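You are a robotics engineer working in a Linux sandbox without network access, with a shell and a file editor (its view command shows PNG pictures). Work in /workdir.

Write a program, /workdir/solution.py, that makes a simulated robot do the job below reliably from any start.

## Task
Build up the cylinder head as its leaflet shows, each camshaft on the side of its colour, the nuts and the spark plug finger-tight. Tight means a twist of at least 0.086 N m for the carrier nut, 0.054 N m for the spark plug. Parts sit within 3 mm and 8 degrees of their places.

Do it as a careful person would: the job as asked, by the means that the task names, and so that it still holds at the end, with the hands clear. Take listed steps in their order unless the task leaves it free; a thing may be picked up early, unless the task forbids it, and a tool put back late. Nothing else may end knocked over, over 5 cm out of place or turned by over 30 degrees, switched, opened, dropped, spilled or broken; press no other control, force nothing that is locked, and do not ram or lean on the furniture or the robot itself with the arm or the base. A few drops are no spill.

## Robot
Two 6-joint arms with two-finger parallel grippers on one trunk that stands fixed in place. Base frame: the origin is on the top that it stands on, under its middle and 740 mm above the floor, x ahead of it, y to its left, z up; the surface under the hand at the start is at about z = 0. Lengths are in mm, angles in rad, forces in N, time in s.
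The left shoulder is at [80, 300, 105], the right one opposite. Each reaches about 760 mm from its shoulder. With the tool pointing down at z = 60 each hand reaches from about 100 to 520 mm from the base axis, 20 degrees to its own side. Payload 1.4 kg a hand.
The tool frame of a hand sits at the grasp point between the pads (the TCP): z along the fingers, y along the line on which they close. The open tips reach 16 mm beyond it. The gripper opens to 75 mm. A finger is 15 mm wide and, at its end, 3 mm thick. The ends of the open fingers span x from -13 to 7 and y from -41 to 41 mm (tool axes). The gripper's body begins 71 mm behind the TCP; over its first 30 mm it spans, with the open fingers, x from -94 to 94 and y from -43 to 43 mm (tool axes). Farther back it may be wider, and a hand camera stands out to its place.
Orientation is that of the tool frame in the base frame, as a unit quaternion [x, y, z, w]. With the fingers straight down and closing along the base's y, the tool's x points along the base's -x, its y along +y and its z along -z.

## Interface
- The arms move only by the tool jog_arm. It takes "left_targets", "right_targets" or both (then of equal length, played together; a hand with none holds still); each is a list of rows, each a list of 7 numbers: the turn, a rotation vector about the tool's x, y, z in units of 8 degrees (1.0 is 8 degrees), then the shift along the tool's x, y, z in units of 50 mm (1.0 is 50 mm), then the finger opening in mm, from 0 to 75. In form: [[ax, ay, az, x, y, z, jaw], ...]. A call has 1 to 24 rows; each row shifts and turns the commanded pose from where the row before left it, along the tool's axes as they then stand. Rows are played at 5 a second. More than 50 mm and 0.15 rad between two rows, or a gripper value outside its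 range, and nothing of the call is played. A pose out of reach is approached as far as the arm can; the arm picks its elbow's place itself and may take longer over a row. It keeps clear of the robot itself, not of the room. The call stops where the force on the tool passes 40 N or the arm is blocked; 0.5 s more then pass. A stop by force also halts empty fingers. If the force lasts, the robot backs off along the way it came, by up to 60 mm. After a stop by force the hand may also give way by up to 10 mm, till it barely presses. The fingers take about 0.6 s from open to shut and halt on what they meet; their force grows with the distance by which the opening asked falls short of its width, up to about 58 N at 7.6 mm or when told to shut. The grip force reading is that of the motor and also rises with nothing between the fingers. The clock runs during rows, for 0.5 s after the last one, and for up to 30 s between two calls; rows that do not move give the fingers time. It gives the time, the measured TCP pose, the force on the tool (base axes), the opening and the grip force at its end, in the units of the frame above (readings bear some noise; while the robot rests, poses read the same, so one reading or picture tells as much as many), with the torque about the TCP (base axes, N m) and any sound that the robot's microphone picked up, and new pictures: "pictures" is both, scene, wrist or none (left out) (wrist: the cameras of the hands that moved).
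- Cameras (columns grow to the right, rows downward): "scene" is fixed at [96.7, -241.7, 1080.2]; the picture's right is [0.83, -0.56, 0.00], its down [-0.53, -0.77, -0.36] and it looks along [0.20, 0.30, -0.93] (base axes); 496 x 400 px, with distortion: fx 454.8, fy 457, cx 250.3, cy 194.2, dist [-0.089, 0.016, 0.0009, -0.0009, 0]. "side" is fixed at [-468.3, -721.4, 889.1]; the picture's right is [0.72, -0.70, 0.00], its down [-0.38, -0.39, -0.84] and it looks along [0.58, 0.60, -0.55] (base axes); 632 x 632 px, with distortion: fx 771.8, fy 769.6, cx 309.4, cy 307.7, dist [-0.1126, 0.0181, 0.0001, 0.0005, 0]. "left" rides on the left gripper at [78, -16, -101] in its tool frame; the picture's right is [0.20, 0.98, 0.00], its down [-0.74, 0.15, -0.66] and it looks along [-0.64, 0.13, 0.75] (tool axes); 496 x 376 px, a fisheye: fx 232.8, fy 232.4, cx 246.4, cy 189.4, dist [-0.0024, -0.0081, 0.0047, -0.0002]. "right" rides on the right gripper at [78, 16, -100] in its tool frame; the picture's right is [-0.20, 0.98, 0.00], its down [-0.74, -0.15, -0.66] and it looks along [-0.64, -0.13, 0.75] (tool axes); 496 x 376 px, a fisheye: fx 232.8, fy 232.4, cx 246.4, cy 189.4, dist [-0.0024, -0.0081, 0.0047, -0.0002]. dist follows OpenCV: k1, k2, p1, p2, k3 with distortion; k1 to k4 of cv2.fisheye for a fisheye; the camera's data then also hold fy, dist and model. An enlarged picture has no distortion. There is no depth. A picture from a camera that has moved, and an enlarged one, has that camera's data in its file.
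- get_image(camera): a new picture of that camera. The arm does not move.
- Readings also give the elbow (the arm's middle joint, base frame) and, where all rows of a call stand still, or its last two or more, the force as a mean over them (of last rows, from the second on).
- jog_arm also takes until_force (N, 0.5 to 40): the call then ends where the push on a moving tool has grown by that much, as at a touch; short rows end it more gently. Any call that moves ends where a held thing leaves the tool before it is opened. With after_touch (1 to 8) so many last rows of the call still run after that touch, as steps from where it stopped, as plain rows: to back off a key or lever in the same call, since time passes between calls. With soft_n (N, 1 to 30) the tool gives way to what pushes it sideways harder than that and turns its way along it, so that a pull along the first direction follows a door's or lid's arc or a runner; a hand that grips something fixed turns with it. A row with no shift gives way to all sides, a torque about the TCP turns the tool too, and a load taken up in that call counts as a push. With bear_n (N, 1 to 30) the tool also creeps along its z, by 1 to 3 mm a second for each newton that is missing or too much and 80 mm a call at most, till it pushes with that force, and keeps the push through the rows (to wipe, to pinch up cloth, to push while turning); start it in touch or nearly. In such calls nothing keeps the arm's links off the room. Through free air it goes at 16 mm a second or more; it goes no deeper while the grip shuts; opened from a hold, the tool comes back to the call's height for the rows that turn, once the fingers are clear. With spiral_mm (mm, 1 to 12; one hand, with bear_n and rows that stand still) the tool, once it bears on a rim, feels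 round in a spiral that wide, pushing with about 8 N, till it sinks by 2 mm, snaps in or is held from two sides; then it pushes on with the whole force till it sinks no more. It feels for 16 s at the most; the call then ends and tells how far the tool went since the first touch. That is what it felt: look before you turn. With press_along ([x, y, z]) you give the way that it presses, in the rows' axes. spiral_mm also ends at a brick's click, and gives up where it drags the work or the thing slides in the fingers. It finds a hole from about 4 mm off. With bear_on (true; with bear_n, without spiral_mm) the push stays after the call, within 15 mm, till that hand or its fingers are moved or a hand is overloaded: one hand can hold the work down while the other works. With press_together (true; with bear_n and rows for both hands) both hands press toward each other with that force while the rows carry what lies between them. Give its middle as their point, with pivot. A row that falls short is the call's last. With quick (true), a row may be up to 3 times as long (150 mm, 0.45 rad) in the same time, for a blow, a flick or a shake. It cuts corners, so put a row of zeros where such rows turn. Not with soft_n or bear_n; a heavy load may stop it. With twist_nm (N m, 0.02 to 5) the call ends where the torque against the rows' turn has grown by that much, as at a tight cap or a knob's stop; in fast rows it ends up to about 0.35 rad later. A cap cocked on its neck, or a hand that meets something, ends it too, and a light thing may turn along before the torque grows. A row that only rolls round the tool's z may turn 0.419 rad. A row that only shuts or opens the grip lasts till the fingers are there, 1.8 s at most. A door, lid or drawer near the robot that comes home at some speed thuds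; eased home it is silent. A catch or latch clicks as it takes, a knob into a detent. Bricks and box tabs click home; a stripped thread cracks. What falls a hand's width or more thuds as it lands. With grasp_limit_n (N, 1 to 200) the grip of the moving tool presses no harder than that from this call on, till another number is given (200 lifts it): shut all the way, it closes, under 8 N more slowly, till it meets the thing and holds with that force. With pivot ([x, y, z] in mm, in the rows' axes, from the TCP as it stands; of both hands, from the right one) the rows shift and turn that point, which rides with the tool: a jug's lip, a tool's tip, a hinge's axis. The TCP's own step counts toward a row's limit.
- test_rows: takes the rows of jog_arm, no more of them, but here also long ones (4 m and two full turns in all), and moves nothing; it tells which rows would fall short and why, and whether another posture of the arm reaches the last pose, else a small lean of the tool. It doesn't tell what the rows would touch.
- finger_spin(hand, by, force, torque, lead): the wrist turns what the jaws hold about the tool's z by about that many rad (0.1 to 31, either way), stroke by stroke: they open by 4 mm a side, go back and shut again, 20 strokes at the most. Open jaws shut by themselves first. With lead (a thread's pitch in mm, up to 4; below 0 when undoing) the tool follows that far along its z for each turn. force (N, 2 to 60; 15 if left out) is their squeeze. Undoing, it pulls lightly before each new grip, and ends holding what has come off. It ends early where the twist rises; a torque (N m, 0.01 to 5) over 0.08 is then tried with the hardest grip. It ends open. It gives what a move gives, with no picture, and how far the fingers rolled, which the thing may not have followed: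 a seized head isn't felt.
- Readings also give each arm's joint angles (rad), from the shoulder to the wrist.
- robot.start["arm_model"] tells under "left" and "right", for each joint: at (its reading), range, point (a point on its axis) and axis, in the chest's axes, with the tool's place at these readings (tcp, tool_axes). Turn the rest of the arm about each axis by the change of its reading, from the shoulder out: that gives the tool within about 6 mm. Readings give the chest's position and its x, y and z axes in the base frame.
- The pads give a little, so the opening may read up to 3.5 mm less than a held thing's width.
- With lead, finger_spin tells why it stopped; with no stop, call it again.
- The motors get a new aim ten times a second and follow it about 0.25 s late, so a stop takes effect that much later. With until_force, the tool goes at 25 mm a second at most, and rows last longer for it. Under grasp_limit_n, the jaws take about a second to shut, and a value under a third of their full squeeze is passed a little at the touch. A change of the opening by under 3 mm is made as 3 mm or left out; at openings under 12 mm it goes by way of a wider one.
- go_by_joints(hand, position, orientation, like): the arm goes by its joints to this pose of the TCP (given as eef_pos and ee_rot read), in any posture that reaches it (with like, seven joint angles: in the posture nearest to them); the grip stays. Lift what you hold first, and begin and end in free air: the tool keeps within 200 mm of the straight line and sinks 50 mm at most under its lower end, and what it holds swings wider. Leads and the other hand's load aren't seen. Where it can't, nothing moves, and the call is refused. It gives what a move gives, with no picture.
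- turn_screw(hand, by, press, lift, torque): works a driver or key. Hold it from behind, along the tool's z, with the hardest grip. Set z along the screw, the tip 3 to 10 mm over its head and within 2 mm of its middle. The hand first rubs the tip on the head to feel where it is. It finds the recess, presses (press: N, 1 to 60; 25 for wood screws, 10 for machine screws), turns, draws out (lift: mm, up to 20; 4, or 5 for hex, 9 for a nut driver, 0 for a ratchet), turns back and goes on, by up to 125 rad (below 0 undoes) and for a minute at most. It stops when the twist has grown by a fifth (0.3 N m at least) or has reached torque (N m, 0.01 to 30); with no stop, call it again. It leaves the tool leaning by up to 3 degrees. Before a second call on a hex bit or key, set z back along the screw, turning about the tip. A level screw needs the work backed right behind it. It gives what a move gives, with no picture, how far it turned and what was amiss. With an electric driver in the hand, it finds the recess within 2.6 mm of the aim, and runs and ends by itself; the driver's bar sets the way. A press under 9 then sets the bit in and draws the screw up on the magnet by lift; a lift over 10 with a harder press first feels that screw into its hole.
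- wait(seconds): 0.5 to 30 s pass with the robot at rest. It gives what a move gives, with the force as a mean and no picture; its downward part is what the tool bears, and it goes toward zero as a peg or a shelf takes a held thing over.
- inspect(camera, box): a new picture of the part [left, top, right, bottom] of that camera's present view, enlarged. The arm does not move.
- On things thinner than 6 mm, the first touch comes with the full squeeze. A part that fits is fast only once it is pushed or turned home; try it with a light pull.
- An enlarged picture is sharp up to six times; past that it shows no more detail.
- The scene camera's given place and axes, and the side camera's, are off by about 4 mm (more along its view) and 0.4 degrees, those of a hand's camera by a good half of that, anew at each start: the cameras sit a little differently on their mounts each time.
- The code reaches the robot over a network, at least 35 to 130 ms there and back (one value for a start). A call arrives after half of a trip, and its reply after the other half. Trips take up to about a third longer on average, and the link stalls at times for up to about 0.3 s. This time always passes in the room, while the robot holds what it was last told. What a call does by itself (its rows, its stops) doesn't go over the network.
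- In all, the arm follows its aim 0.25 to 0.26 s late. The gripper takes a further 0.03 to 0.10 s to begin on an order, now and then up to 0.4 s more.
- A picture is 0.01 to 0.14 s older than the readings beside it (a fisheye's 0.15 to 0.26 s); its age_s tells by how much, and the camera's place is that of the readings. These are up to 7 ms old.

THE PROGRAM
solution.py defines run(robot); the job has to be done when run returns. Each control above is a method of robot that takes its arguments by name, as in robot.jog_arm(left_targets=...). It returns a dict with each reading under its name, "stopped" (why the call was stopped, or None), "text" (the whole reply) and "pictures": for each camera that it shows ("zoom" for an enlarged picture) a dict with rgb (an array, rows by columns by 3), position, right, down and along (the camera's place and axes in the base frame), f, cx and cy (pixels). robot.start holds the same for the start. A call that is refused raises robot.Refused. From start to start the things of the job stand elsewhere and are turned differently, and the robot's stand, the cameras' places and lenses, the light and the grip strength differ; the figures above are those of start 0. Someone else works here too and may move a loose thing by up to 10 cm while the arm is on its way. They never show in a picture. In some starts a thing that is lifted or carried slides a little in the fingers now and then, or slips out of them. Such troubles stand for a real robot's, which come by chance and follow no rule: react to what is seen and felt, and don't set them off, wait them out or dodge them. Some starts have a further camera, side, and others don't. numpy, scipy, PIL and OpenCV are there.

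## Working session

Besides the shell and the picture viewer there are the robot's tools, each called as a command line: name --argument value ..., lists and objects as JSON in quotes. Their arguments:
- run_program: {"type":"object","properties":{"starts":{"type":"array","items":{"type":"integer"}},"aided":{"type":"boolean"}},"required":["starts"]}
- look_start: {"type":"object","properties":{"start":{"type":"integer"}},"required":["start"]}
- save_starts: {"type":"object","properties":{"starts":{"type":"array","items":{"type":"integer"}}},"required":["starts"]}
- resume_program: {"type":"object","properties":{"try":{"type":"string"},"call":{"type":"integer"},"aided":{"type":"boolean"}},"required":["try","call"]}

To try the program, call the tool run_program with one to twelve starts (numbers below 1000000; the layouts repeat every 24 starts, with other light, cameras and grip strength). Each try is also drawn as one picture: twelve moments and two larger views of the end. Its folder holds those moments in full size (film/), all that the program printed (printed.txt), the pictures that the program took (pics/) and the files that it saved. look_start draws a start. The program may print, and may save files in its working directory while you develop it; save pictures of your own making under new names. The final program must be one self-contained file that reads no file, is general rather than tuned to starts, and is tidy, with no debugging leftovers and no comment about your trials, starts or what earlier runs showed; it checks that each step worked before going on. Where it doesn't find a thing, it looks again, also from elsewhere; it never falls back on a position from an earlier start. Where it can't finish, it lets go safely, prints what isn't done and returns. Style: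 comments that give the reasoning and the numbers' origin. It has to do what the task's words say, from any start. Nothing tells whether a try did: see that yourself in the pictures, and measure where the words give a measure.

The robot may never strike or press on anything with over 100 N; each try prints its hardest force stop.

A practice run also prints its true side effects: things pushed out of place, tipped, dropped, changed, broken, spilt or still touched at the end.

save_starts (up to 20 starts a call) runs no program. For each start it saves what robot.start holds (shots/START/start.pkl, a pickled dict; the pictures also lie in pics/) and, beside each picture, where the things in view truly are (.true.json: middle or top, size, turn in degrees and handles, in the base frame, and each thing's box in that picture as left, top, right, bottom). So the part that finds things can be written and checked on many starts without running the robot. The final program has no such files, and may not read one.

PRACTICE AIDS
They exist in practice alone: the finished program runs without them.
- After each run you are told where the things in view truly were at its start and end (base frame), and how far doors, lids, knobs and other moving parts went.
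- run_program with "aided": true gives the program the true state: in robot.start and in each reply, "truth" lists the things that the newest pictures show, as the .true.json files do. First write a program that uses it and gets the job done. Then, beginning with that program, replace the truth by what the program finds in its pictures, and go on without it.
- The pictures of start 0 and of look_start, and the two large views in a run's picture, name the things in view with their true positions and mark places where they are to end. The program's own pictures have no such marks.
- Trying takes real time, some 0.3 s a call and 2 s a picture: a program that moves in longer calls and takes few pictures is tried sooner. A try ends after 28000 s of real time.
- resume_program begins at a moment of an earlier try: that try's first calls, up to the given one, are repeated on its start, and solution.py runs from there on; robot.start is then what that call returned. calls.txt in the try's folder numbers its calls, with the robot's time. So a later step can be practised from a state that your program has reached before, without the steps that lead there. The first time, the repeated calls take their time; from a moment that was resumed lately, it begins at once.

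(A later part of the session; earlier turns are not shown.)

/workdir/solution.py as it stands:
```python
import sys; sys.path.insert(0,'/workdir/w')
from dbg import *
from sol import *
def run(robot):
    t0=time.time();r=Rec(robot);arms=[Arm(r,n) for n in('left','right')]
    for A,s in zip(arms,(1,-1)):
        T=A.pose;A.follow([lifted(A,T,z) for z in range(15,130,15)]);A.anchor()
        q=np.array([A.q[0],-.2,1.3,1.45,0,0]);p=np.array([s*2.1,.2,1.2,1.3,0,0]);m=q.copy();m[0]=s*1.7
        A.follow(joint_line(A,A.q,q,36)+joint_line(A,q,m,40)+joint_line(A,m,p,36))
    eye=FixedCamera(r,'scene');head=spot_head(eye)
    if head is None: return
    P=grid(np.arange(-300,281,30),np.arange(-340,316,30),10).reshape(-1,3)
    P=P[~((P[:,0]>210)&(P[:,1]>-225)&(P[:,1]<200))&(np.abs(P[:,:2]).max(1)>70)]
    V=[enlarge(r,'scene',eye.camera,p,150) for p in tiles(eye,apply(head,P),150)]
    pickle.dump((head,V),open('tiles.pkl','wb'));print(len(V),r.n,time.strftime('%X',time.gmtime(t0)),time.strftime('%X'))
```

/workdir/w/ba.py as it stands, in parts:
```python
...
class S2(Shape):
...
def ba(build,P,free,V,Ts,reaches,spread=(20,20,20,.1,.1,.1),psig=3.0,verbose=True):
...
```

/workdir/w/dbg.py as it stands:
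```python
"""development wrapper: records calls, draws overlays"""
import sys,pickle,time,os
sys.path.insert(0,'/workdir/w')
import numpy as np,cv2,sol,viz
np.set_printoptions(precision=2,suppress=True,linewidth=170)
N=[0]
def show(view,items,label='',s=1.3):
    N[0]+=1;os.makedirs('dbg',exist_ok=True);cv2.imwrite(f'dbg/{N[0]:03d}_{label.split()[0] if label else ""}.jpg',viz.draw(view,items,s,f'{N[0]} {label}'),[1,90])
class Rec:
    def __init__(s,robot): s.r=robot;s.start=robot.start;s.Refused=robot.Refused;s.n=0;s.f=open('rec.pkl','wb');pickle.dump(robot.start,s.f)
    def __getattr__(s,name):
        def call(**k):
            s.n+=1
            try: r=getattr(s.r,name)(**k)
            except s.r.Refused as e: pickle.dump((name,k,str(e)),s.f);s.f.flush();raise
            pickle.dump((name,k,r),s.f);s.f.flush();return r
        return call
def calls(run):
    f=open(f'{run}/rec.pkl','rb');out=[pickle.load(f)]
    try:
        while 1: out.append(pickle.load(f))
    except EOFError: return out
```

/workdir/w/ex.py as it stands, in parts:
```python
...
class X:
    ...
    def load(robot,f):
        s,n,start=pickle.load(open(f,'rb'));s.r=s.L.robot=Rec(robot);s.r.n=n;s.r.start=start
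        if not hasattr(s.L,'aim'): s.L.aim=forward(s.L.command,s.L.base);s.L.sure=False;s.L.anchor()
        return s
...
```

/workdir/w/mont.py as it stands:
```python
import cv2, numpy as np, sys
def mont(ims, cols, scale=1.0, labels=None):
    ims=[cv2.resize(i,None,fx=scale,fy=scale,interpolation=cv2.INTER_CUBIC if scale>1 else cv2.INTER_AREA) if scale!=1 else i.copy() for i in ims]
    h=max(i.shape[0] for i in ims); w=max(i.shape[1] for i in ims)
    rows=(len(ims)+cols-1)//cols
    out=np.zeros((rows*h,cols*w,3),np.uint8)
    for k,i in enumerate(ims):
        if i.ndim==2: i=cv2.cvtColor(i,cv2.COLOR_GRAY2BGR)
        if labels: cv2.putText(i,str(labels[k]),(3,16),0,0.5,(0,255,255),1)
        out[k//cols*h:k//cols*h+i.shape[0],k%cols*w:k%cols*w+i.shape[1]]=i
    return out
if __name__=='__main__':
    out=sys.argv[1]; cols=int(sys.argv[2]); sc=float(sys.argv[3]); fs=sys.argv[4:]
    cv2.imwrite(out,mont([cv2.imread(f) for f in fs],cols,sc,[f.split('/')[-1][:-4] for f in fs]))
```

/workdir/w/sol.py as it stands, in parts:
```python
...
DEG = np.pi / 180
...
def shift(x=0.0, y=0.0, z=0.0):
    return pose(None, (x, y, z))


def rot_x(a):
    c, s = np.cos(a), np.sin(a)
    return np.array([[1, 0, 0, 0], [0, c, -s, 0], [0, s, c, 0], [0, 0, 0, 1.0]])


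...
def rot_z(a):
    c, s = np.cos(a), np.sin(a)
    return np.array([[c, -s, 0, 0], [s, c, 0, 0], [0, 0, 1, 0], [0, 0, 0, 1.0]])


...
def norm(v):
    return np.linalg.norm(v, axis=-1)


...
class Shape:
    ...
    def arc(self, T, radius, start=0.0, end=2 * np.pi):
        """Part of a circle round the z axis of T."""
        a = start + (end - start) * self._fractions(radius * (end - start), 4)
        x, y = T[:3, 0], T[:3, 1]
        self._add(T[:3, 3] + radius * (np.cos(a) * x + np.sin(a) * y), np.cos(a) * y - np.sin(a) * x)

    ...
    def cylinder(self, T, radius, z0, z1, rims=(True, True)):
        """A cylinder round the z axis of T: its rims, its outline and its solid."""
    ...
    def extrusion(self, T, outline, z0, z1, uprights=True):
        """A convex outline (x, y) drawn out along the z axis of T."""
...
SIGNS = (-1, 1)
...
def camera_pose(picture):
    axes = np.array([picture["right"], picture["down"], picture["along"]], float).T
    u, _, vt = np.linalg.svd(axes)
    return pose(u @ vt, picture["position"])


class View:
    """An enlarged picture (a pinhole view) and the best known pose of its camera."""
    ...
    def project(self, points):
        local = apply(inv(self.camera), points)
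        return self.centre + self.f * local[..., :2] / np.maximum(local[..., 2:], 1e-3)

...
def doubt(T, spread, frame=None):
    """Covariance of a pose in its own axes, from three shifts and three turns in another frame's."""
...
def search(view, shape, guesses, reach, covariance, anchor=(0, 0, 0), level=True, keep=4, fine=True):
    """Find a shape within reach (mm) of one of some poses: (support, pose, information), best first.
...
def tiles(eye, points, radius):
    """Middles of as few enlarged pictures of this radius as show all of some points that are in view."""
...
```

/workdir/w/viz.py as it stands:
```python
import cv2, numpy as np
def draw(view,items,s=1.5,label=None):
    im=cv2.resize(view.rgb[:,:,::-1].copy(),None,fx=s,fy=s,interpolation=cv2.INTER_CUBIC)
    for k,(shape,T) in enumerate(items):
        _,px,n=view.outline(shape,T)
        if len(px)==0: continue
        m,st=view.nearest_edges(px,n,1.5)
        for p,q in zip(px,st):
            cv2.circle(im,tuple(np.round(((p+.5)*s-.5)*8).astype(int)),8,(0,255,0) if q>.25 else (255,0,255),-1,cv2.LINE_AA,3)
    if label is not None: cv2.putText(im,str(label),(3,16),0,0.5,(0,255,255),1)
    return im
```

View /tmp/m.jpg

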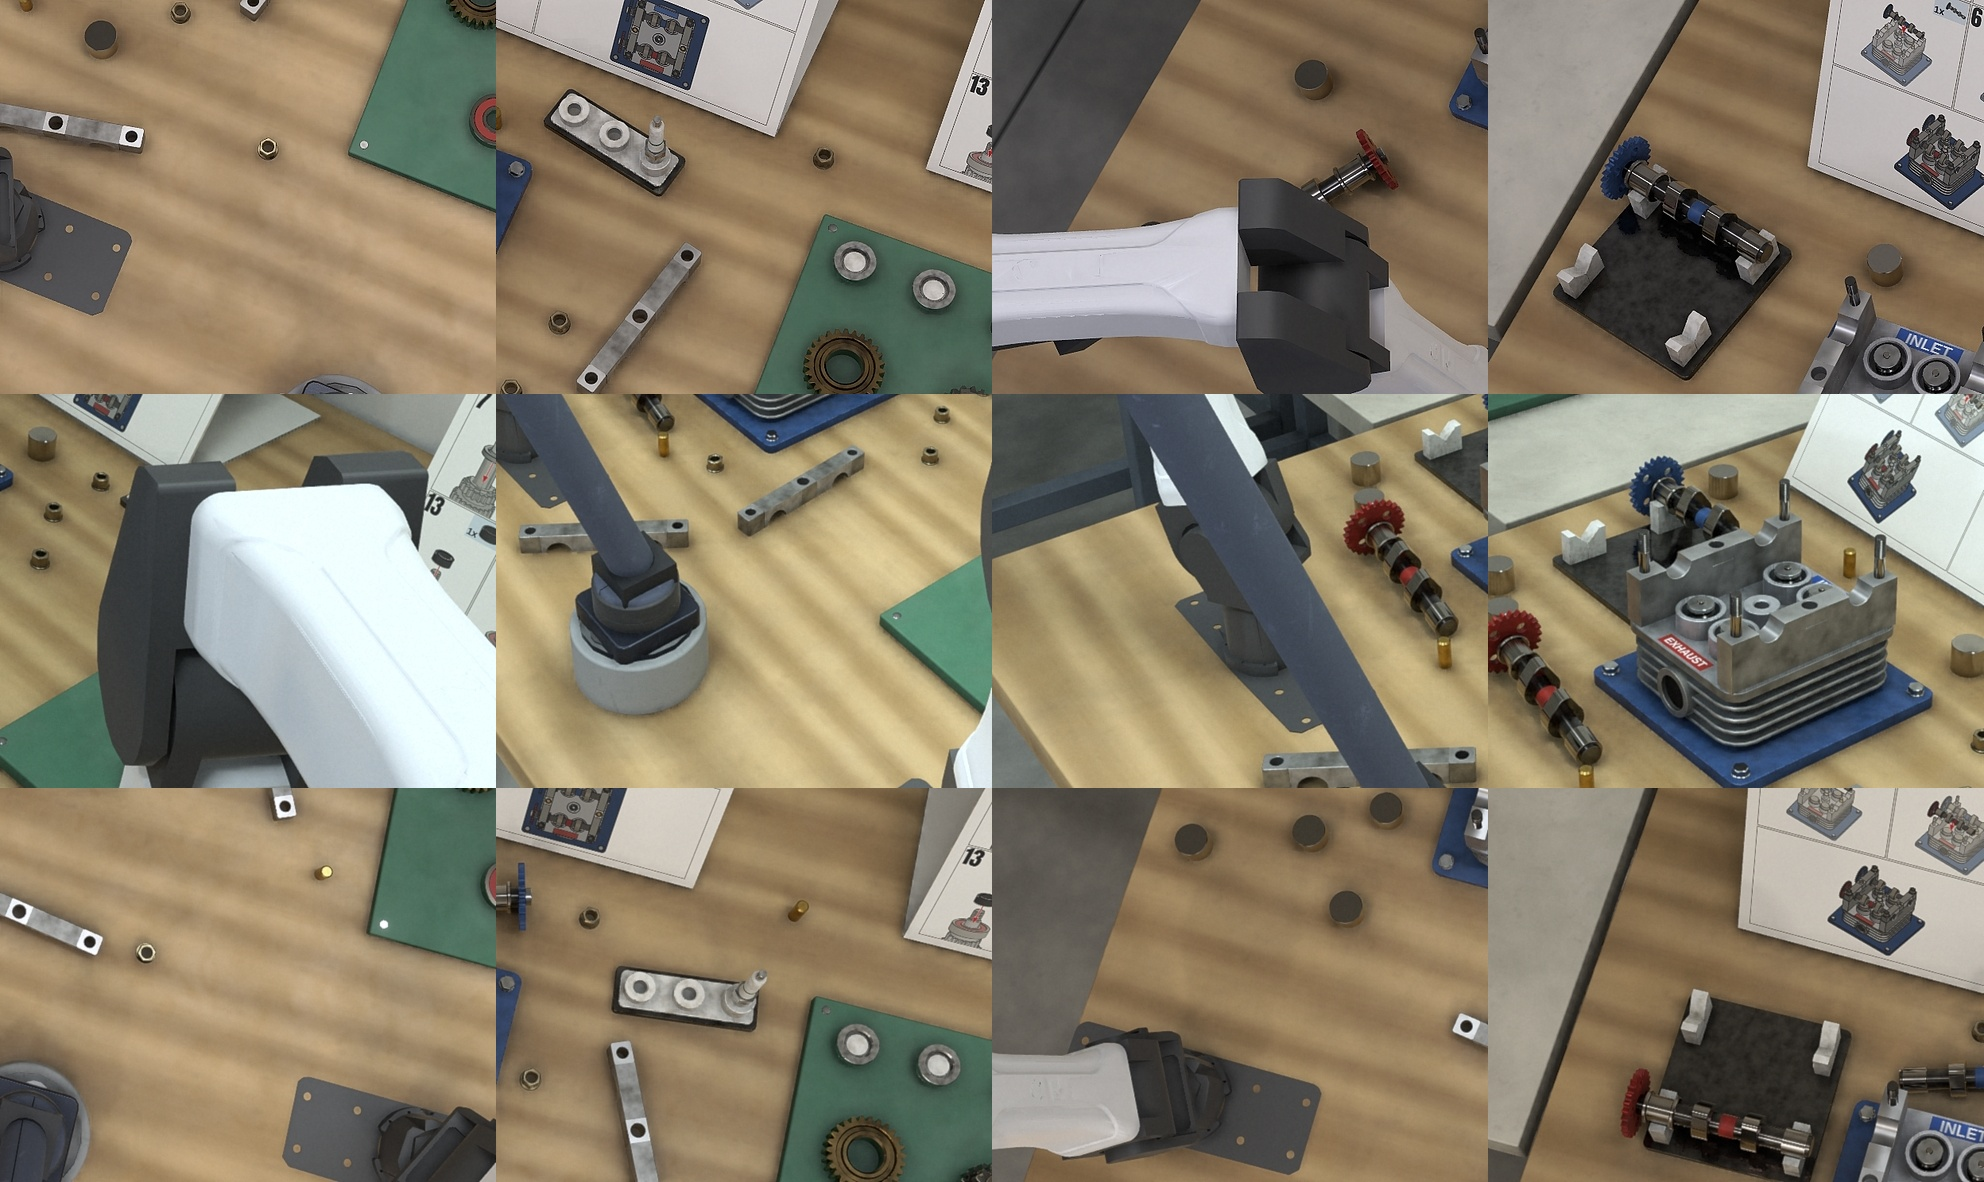

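```bash
cd /workdir/w && cat > rackfit.py <<'E'
from ba import *
from viz import draw
from mont import mont
import pickle
I=np.eye(4)
def rect(a,b,x=0,y=0): return [(x-a,y-b),(x+a,y-b),(x+a,y+b),(x-a,y+b)]
def rack(P):
    s=S2(3.,'rack');s.extrusion(I,rect(66,66),P['z0'],P['z'],False)
    for a in SIGNS:
        for b in SIGNS:
            for c in SIGNS:
                x=a*42;s.extrusion(shift(x,b*P['y'])@rot_x(np.pi/2),[(0,P['z']),(c*P['w'],P['z']),(c*P['w'],31),(c*P['v'],31),(0,P['d'])],-P['t'],P['t'])
    return s
def stand(P):
    s=S2(2.,'stand');s.extrusion(I,rect(56,19),P['z0'],P['z'],False);s.extrusion(I,rect(P['a'],P['b']),P['z'],P['z1'],False)
    for k in(-1,0,1): s.cylinder(shift(k*P['x']),P['r'],P['z1'],23,(0,1));s.arc(shift(k*P['x'],0,23),P['r0'])
    return s
def views(items,sh,turn):
    V,Ts=[],[]
    for r,c,yaw in items:
        h,pics=pickle.load(open(f'../runs/{r}/tiles.pkl','rb'));vs=[View(p,camera_pose(p)) for p in pics]
        v=min(vs,key=lambda v:norm(v.project(np.r_[c,10])-v.size/2));T=shift(*c)@rot_z(yaw*DEG+turn)
        su,T,_=search(v,sh,[T],30,lambda T:doubt(T,[5,5,.1,.002,.002,.03]))[0];V.append(v);Ts.append(T)
    return V,Ts
P=dict(z0=0,z=6,y=52,w=16,v=11,d=20,t=5)
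V,Ts=views([('025_start18',(441,611),-102),('025_start7',(440,260),-89),('024_start5',(358,420),-91),('025_start22',(470,312),-86)],rack(P),np.pi/2)
P,Ts=ba(rack,P,list(P),V,Ts,(3,2,2,1.5,1.5,1,1),(10,10,.1,.002,.002,.05),1.5);ims=[draw(v,[(rack(P),T)],1) for v,T in zip(V,Ts)]
P=dict(z0=0,z=6,a=52,b=15,z1=11,x=37,r=11,r0=5)
V,Ts=views([('025_start18',(496,243),-103),('025_start7',(468,-135),-83),('024_start0',(505,-45),-101),('025_start22',(494,-83),-107)],stand(P),0)
P,Ts=ba(stand,P,list(P),V,Ts,(3,2,2,1.5,1.5,1,1),(10,10,.1,.002,.002,.05),1.5);ims+=[draw(v,[(stand(P),T)],1) for v,T in zip(V,Ts)]
cv2.imwrite('/tmp/m.jpg',mont(ims,4))
import json
p=pickle.load(open('../runs/025_start7/tiles.pkl','rb'))[1][0];print(camera_pose(p)-camera_pose(pickle.load(open('../shots/7/start.pkl','rb'))['pictures']['scene']))
E
python3 rackfit.py
```

```text
z0=0.44(0.25)  z=5.60(0.21)  y=51.92(0.05)  w=16.95(0.07)  v=11.08(0.16)  d=19.42(0.45)  t=5.98(0.05) med 0.5
z0=6.90(0.29)  z=10.98(0.25)  a=51.87(0.08)  b=15.23(0.05)  z1=14.03(0.24)  x=37.80(0.09)  r=11.63(0.05)  r0=5.41(0.08) med 0.28
[[0. 0. 0. 0.]
 [0. 0. 0. 0.]
 [0. 0. 0. 0.]
 [0. 0. 0. 0.]]
```

View /tmp/m.jpg

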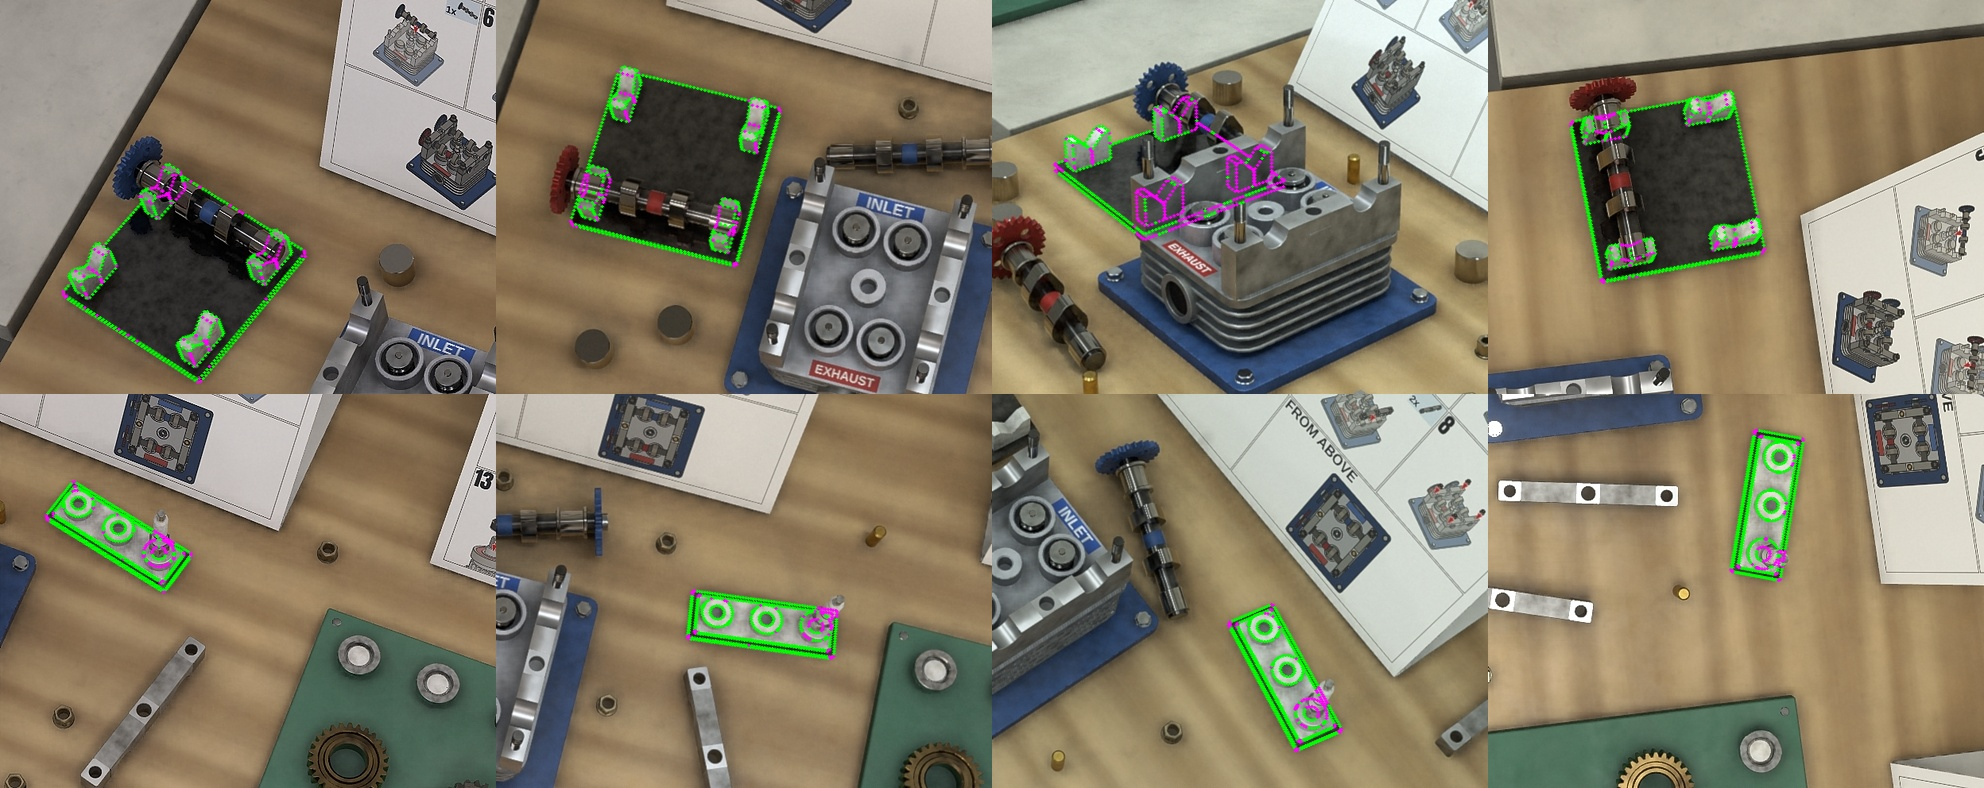

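```bash
cd /workdir/w && grep -l test_rows ../runs/*/calls.txt; for r in $(grep -l test_rows ../runs/*/calls.txt); do d=$(dirname $r); cat $d/solution.py | head -40; head -c 1500 $d/printed.txt; ls $d; done
```

```text
../runs/004_start9/calls.txt
../runs/014_start9/calls.txt
../runs/015_start9/calls.txt
import numpy as np, os, sys, time
from scipy.spatial.transform import Rotation as Ro
np.set_printoptions(precision=2,suppress=True,linewidth=150)
def run(robot):
    print(os.getcwd(), os.path.exists('/workdir/w/mont.py'), os.listdir('.'))
    def show(tag,r):
        q=Ro.from_quat(r['left_ee_rot'])*Ro.from_euler('y',np.pi).inv()
        print(tag, r['clock'], r['left_eef_pos'], np.degrees(q.as_rotvec()), r['left_ft_force'], r['left_joint angles'], r['left_finger_gap'], r['stopped'])
    show('start',robot.start)
    z=[0,0,0,0,0,0,75]
    for i in range(2):
        r=robot.jog_arm(left_targets=[z]); show('zero',r)
    print(r['text']); print(r.keys())
    for ax in (0,1,2):
        for sg in (-1,1):
            for i in range(10):
                row=list(z); row[3+ax]=sg*1/50
                r=robot.jog_arm(left_targets=[row]); show(f'ax{ax} {sg}',r)
    r=robot.test_rows(left_targets=[[0,0,0,-4,0,0,75]]); print(r)
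    r=robot.test_rows(left_targets=[[0,0,0,0,-4,0,75]]); print(r)
    r=robot.go_by_joints(hand='left',position=[330,130,150],orientation=[0,1,0,0]); show('gbj',r); print(r['text'])
    r=robot.jog_arm(left_targets=[z],pictures='wrist'); show('zero',r)
    r=robot.inspect(camera='left',box=[120,0,380,200]); print(r['text'],{k:v for k,v in r['pictures']['zoom'].items() if k!='rgb'})
    r=robot.inspect(camera='left',box=[0,0,496,376]); print(r['text'],{k:v for k,v in r['pictures']['zoom'].items() if k!='rgb'})
    r=robot.inspect(camera='left',box=[150,130,350,280]); print(r['text'],{k:v for k,v in r['pictures']['zoom'].items() if k!='rgb'})
    r=robot.inspect(camera='left',box=[50,50,130,130]); print(r['text'],{k:v for k,v in r['pictures']['zoom'].items() if k!='rgb'})
    r=robot.wait(seconds=0.5); print(r['text'])
/workdir/runs/004_start9 True ['.link', 'solution.py', 'printed.txt', 'pics']
start 0.0 [399.2, 291.6, 115.6] [-1.15  0.11  0.34] [-0.6, 0.6, -0.3] [0.012, 0.435, 0.0, 1.33, 1.377, 1.55, 0.017] 74.9 None
zero 0.8 [399.3, 291.3, 115.6] [-1.15  0.11  0.34] [0.0, 0.3, -0.3] [0.012, 0.435, 0.0, 1.33, 1.377, 1.55, 0.017] 74.9 None
zero 1.6 [399.3, 291.3, 115.6] [-1.15  0.11  0.34] [-0.3, 0.8, 0.8] [0.012, 0.435, 0.0, 1.33, 1.377, 1.55, 0.017] 74.9 None
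clock: 1.6
left_eef_pos: [399.3, 291.3, 115.6]
left_ee_rot: [-0.003, 1.0, -0.01, -0.001]
left_ft_force: [-0.3, 0.8, 0.8]
left_mean force: [0.11, -0.37, -0.05]
left_moment: [-0.03, 0.03, -0.01]
left_finger_gap: 74.9
left_grip_force: 0.0
left_joint angles: [0.012, 0.435, 0.0, 1.33, 1.377, 1.55, 0.017]
left_elbow: [190.9, 297.8, 343.9]
right_eef_pos: [399.1, -292.5, 122.8]
right_ee_rot: [0.005, 1.0, 0.011, -0.005]
right_ft_force: [0.3, 0.1, -0.1]
right_mean force: [0.46, 0.24, -0.14]
right_moment: [-0.02, 0.01, 0.01]
right_finger_gap: 74.9
right_grip_force: 0.0
right_joint angles: [0.009, 0.447, 0.0, 1.288, 1.417, 1.55, 0.019]
right_elbow: [194.0, -299.1, 343.1]
left joints allow a turn about the tool's z of: [2.094, -2.094]
chest position: [0.1, -0.0, 105.0]
chest axes: [[1.0, 0.0, 0.0], [0.0, 1.0, 0.0], [0.0, 0.0, 1.0]]
dict_keys(['stopped', 'text', 'clock', 'left_eef_pos', 'left_ee_rot', 'left_ft_force', 'left_mean force', 'left_moment', 'left_finger_gap', 'left_grip_force', 'left_joint angles', 'left_elbow', 'right_eef_pos', 'rightcalls.txt
film
film.png
pics
printed.txt
solution.py
import sys; sys.path.insert(0,'/workdir/w')
from ex import *
def run(robot):
    A=Arm(robot,'left');A.anchor();here=forward(A.command,A.base);rng=np.random.default_rng(0);out=[]
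    print(robot.start['arm_model'].keys())
    while len(out)<900:
        if len(out)<700: r=rng.uniform(40,230);az=rng.uniform(-1.7,1.7);p=A.base*[1,1,0]+[r*np.cos(az),r*np.sin(az),rng.uniform(15,200)]
        else: p=np.array([rng.uniform(30,200),rng.uniform(-130,130),rng.uniform(15,200)]);az=A.azimuth(p)
        T=tool_down(p,az+rng.uniform(-2,2),rng.uniform(-.5,.7));q=A.joints_for(T)
        if q is None: continue
        st=to_step(inv(here)@forward(q,A.base))
        r=robot.test_rows(left_targets=[[*(st[3:]/(8*DEG)).tolist(),*(st[:3]/50).tolist(),40]]);out.append((q,r['text']))
        if len(out)<6: print(r['text'][:400])
    pickle.dump(out,open('self.pkl','wb'))
dict_keys(['left', 'right'])
every row is in reach
every row is in reach
every row is in reach
every row is in reach
left hand would fall short: row 1 (row 1: joint 6 at its end (1 is at the shoulder); short by 154.0 mm and 1.292 rad; another posture of the arm reaches the last pose)
calls.txt
film
film.png
pics
printed.txt
self.pkl
solution.py
import sys; sys.path.insert(0,'/workdir/w')
from ex import *
def run(robot):
    L=Arm(robot,'left');R=Arm(robot,'right');L.anchor();R.anchor()
    def allows(A,q):
        here=forward(A.command,A.base);rows=[]
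        gate=A.joints_for(tool_down(A.base*[1,1,0]+[260*np.cos(q[0]),260*np.sin(q[0]),120],q[0],0))
        for a,b in((A.command,gate),(gate,q)):
            for k in range(1,7):
                T=forward(a+(b-a)*k/6,A.base);st=to_step(inv(here)@T);here=T;rows.append([*(st[3:]/(8*DEG)).tolist(),*(st[:3]/50).tolist(),38])
        return 'every row' in robot.test_rows(**{A.name+'_targets':rows})['text']
    def table(A,p):
        print(A.name,p)
        for lean in((-.8,-.6,-.4,-.2,0,.2) if A is L else(.4,.55,.7)):
            s=''
            for a in range(-120,121,20):
                q=A.joints_for(shift(*p)@rot_z(A.azimuth(p)+a*DEG)@pinch(12,lean));s+=' ' if q is None else 'o' if allows(A,q) else '.'
            print(f'{lean:5}',s)
    for p in((132,329),(128,242),(162,277)): table(L,p)
    p=robot.inspect(camera='scene',box=[30,230,190,370])['pictures']['zoom'];cv2.imwrite('base.png',p['rgb'][:,:,::-1])
    L.follow(joint_line(L,L.q,np.array([1.5,-.3,1.6,1.3,0,0]),30))
    table(R,(132,329));table(R,(128,242))
    p=robot.inspect(camera='scene',box=[30,230,190,370])['pictures']['zoom'];cv2.imwrite('base2.png',p['rgb'][:,:,::-1])
left (132, 329)
 -0.8 ....oooo.....
 -0.6 .......o.....
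 -0.4 .............
 -0.2 .............
    0 .............
  0.2  ........... 
left (128, 242)
 -0.8 ......ooooo..
 -0.6 ......oooo...
 -0.4 .......ooo...
 -0.2 ........o....
    0 .............
  0.2  ........... 
left (162, 277)
 -0.8 ...oooooooo..
 -0.6 ...oooooooo..
 -0.4 ...o..oooo...
 -0.2 ...o...ooo...
    0 ........o....
  0.2  ........... 
right (132, 329)
  0.4              
 0.55              
  0.7      ...     
right (128, 242)
  0.4     .....    
 0.55    .......   
  0.7    .......   
base.png
base2.png
calls.txt
film
film.png
m.png
pics
printed.txt
solution.py
```

```bash
cd /workdir/w && python3 - <<'E'
import pickle,re,collections
from sol import *
o=pickle.load(open('../runs/014_start9/self.pkl','rb'))
c=collections.Counter(re.sub(r'[\d.]+','#',t) for q,t in o)
for k,v in c.most_common(8): print(v,k[:260])
b=np.array([60,300,105.])
for q,t in o[:60]:
    if 'body' in t: print(np.round(q,2),t[50:150])
E
```

```text
597 every row is in reach
160 left hand would fall short: row # (row #: the arm would meet the robot's body; short by # mm and # rad; no clear posture reaches the last pose from here)
32 left hand would fall short: row # (row #: the arm would meet the robot's body; short by # mm and # rad; no clear posture reaches the last pose from here; it does with the tool turned by [-#, #, -#] rad about the base axes)
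24 left hand would fall short: row # (row #: the arm would meet the robot's body; short by # mm and # rad; no clear posture reaches the last pose from here; it does with the tool turned by [-#, #, #] rad about the base axes)
19 left hand would fall short: row # (row #: the arm would meet the robot's body; short by # mm and # rad; no clear posture reaches the last pose from here; it does with the tool turned by [#, #, -#] rad about the base axes)
15 left hand would fall short: row # (row #: the arm would meet the robot's body; short by # mm and # rad; no clear posture reaches the last pose from here; it does with the tool turned by [#, #, #] rad about the base axes)
14 left hand would fall short: row # (row #: the arm would meet the robot's body; short by # mm and # rad; another posture of the arm reaches the last pose)
10 left hand would fall short: row # (row #: joint # at its end (# is at the shoulder); short by # mm and # rad; another posture of the arm reaches the last pose)
[ 2.04 -0.07  2.45  1.07  0.29 -0.73] would meet the robot's body; short by 85.0 mm and 0.646 rad; no clear posture reaches the last pose 
[ 0.67 -0.59  2.55  1.29 -0.12  0.85] would meet the robot's body; short by 60.0 mm and 0.035 rad; no clear posture reaches the last pose 
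[-0.07 -0.56  2.65  1.22  0.04 -0.22] would meet the robot's body; short by 64.0 mm and 0.052 rad; no clear posture reaches the last pose 
[ 2.17 -0.65  2.48  1.44  0.55  1.79] would meet the robot's body; short by 179.0 mm and 0.332 rad; no clear posture reaches the last pose
[ 1.57 -0.67  2.66  0.76  0.    0.  ] would meet the robot's body; short by 108.0 mm and 0.454 rad; no clear posture reaches the last pose
[ 1.05 -0.78  2.67  1.03 -0.39 -1.03] would meet the robot's body; short by 62.0 mm and 0.384 rad; no clear posture reaches the last pose 
[ 1.73 -0.56  2.65  1.39  0.16 -0.41] would meet the robot's body; short by 89.0 mm and 0.628 rad; no clear posture reaches the last pose 
[ 0.73 -0.57  2.61  1.13 -0.    0.18] would meet the robot's body; short by 85.0 mm and 0.14 rad; no clear posture reaches the last pose f
[ 0.67 -0.8   2.7   1.29 -0.1   1.16] would meet the robot's body; short by 93.0 mm and 0.14 rad; no clear posture reaches the last pose f
[-1.06 -0.79  2.68  0.77 -0.01 -0.03] would meet the robot's body; short by 97.0 mm and 0.367 rad; no clear posture reaches the last pose 
[-0.18 -0.76  2.63  1.28  0.02  1.51] would meet the robot's body; short by 37.0 mm and 0.244 rad; no clear posture reaches the last pose 
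[ 1.32 -0.76  2.52  1.24 -0.1  -0.6 ] would meet the robot's body; short by 64.0 mm and 0.384 rad; no clear posture reaches the last pose 
[ 0.98 -0.26  2.56  1.28  0.16 -0.33] would meet the robot's body; short by 52.0 mm and 0.244 rad; no clear posture reaches the last pose 
[-0.33 -0.22  2.37  1.21 -0.08  0.33] would meet the robot's body; short by 9.0 mm and 0.035 rad; no clear posture reaches the last pose f
[ 1.43 -0.78  2.42  1.3   0.1   0.43] would meet the robot's body; short by 83.0 mm and 0.244 rad; no clear posture reaches the last pose 
```

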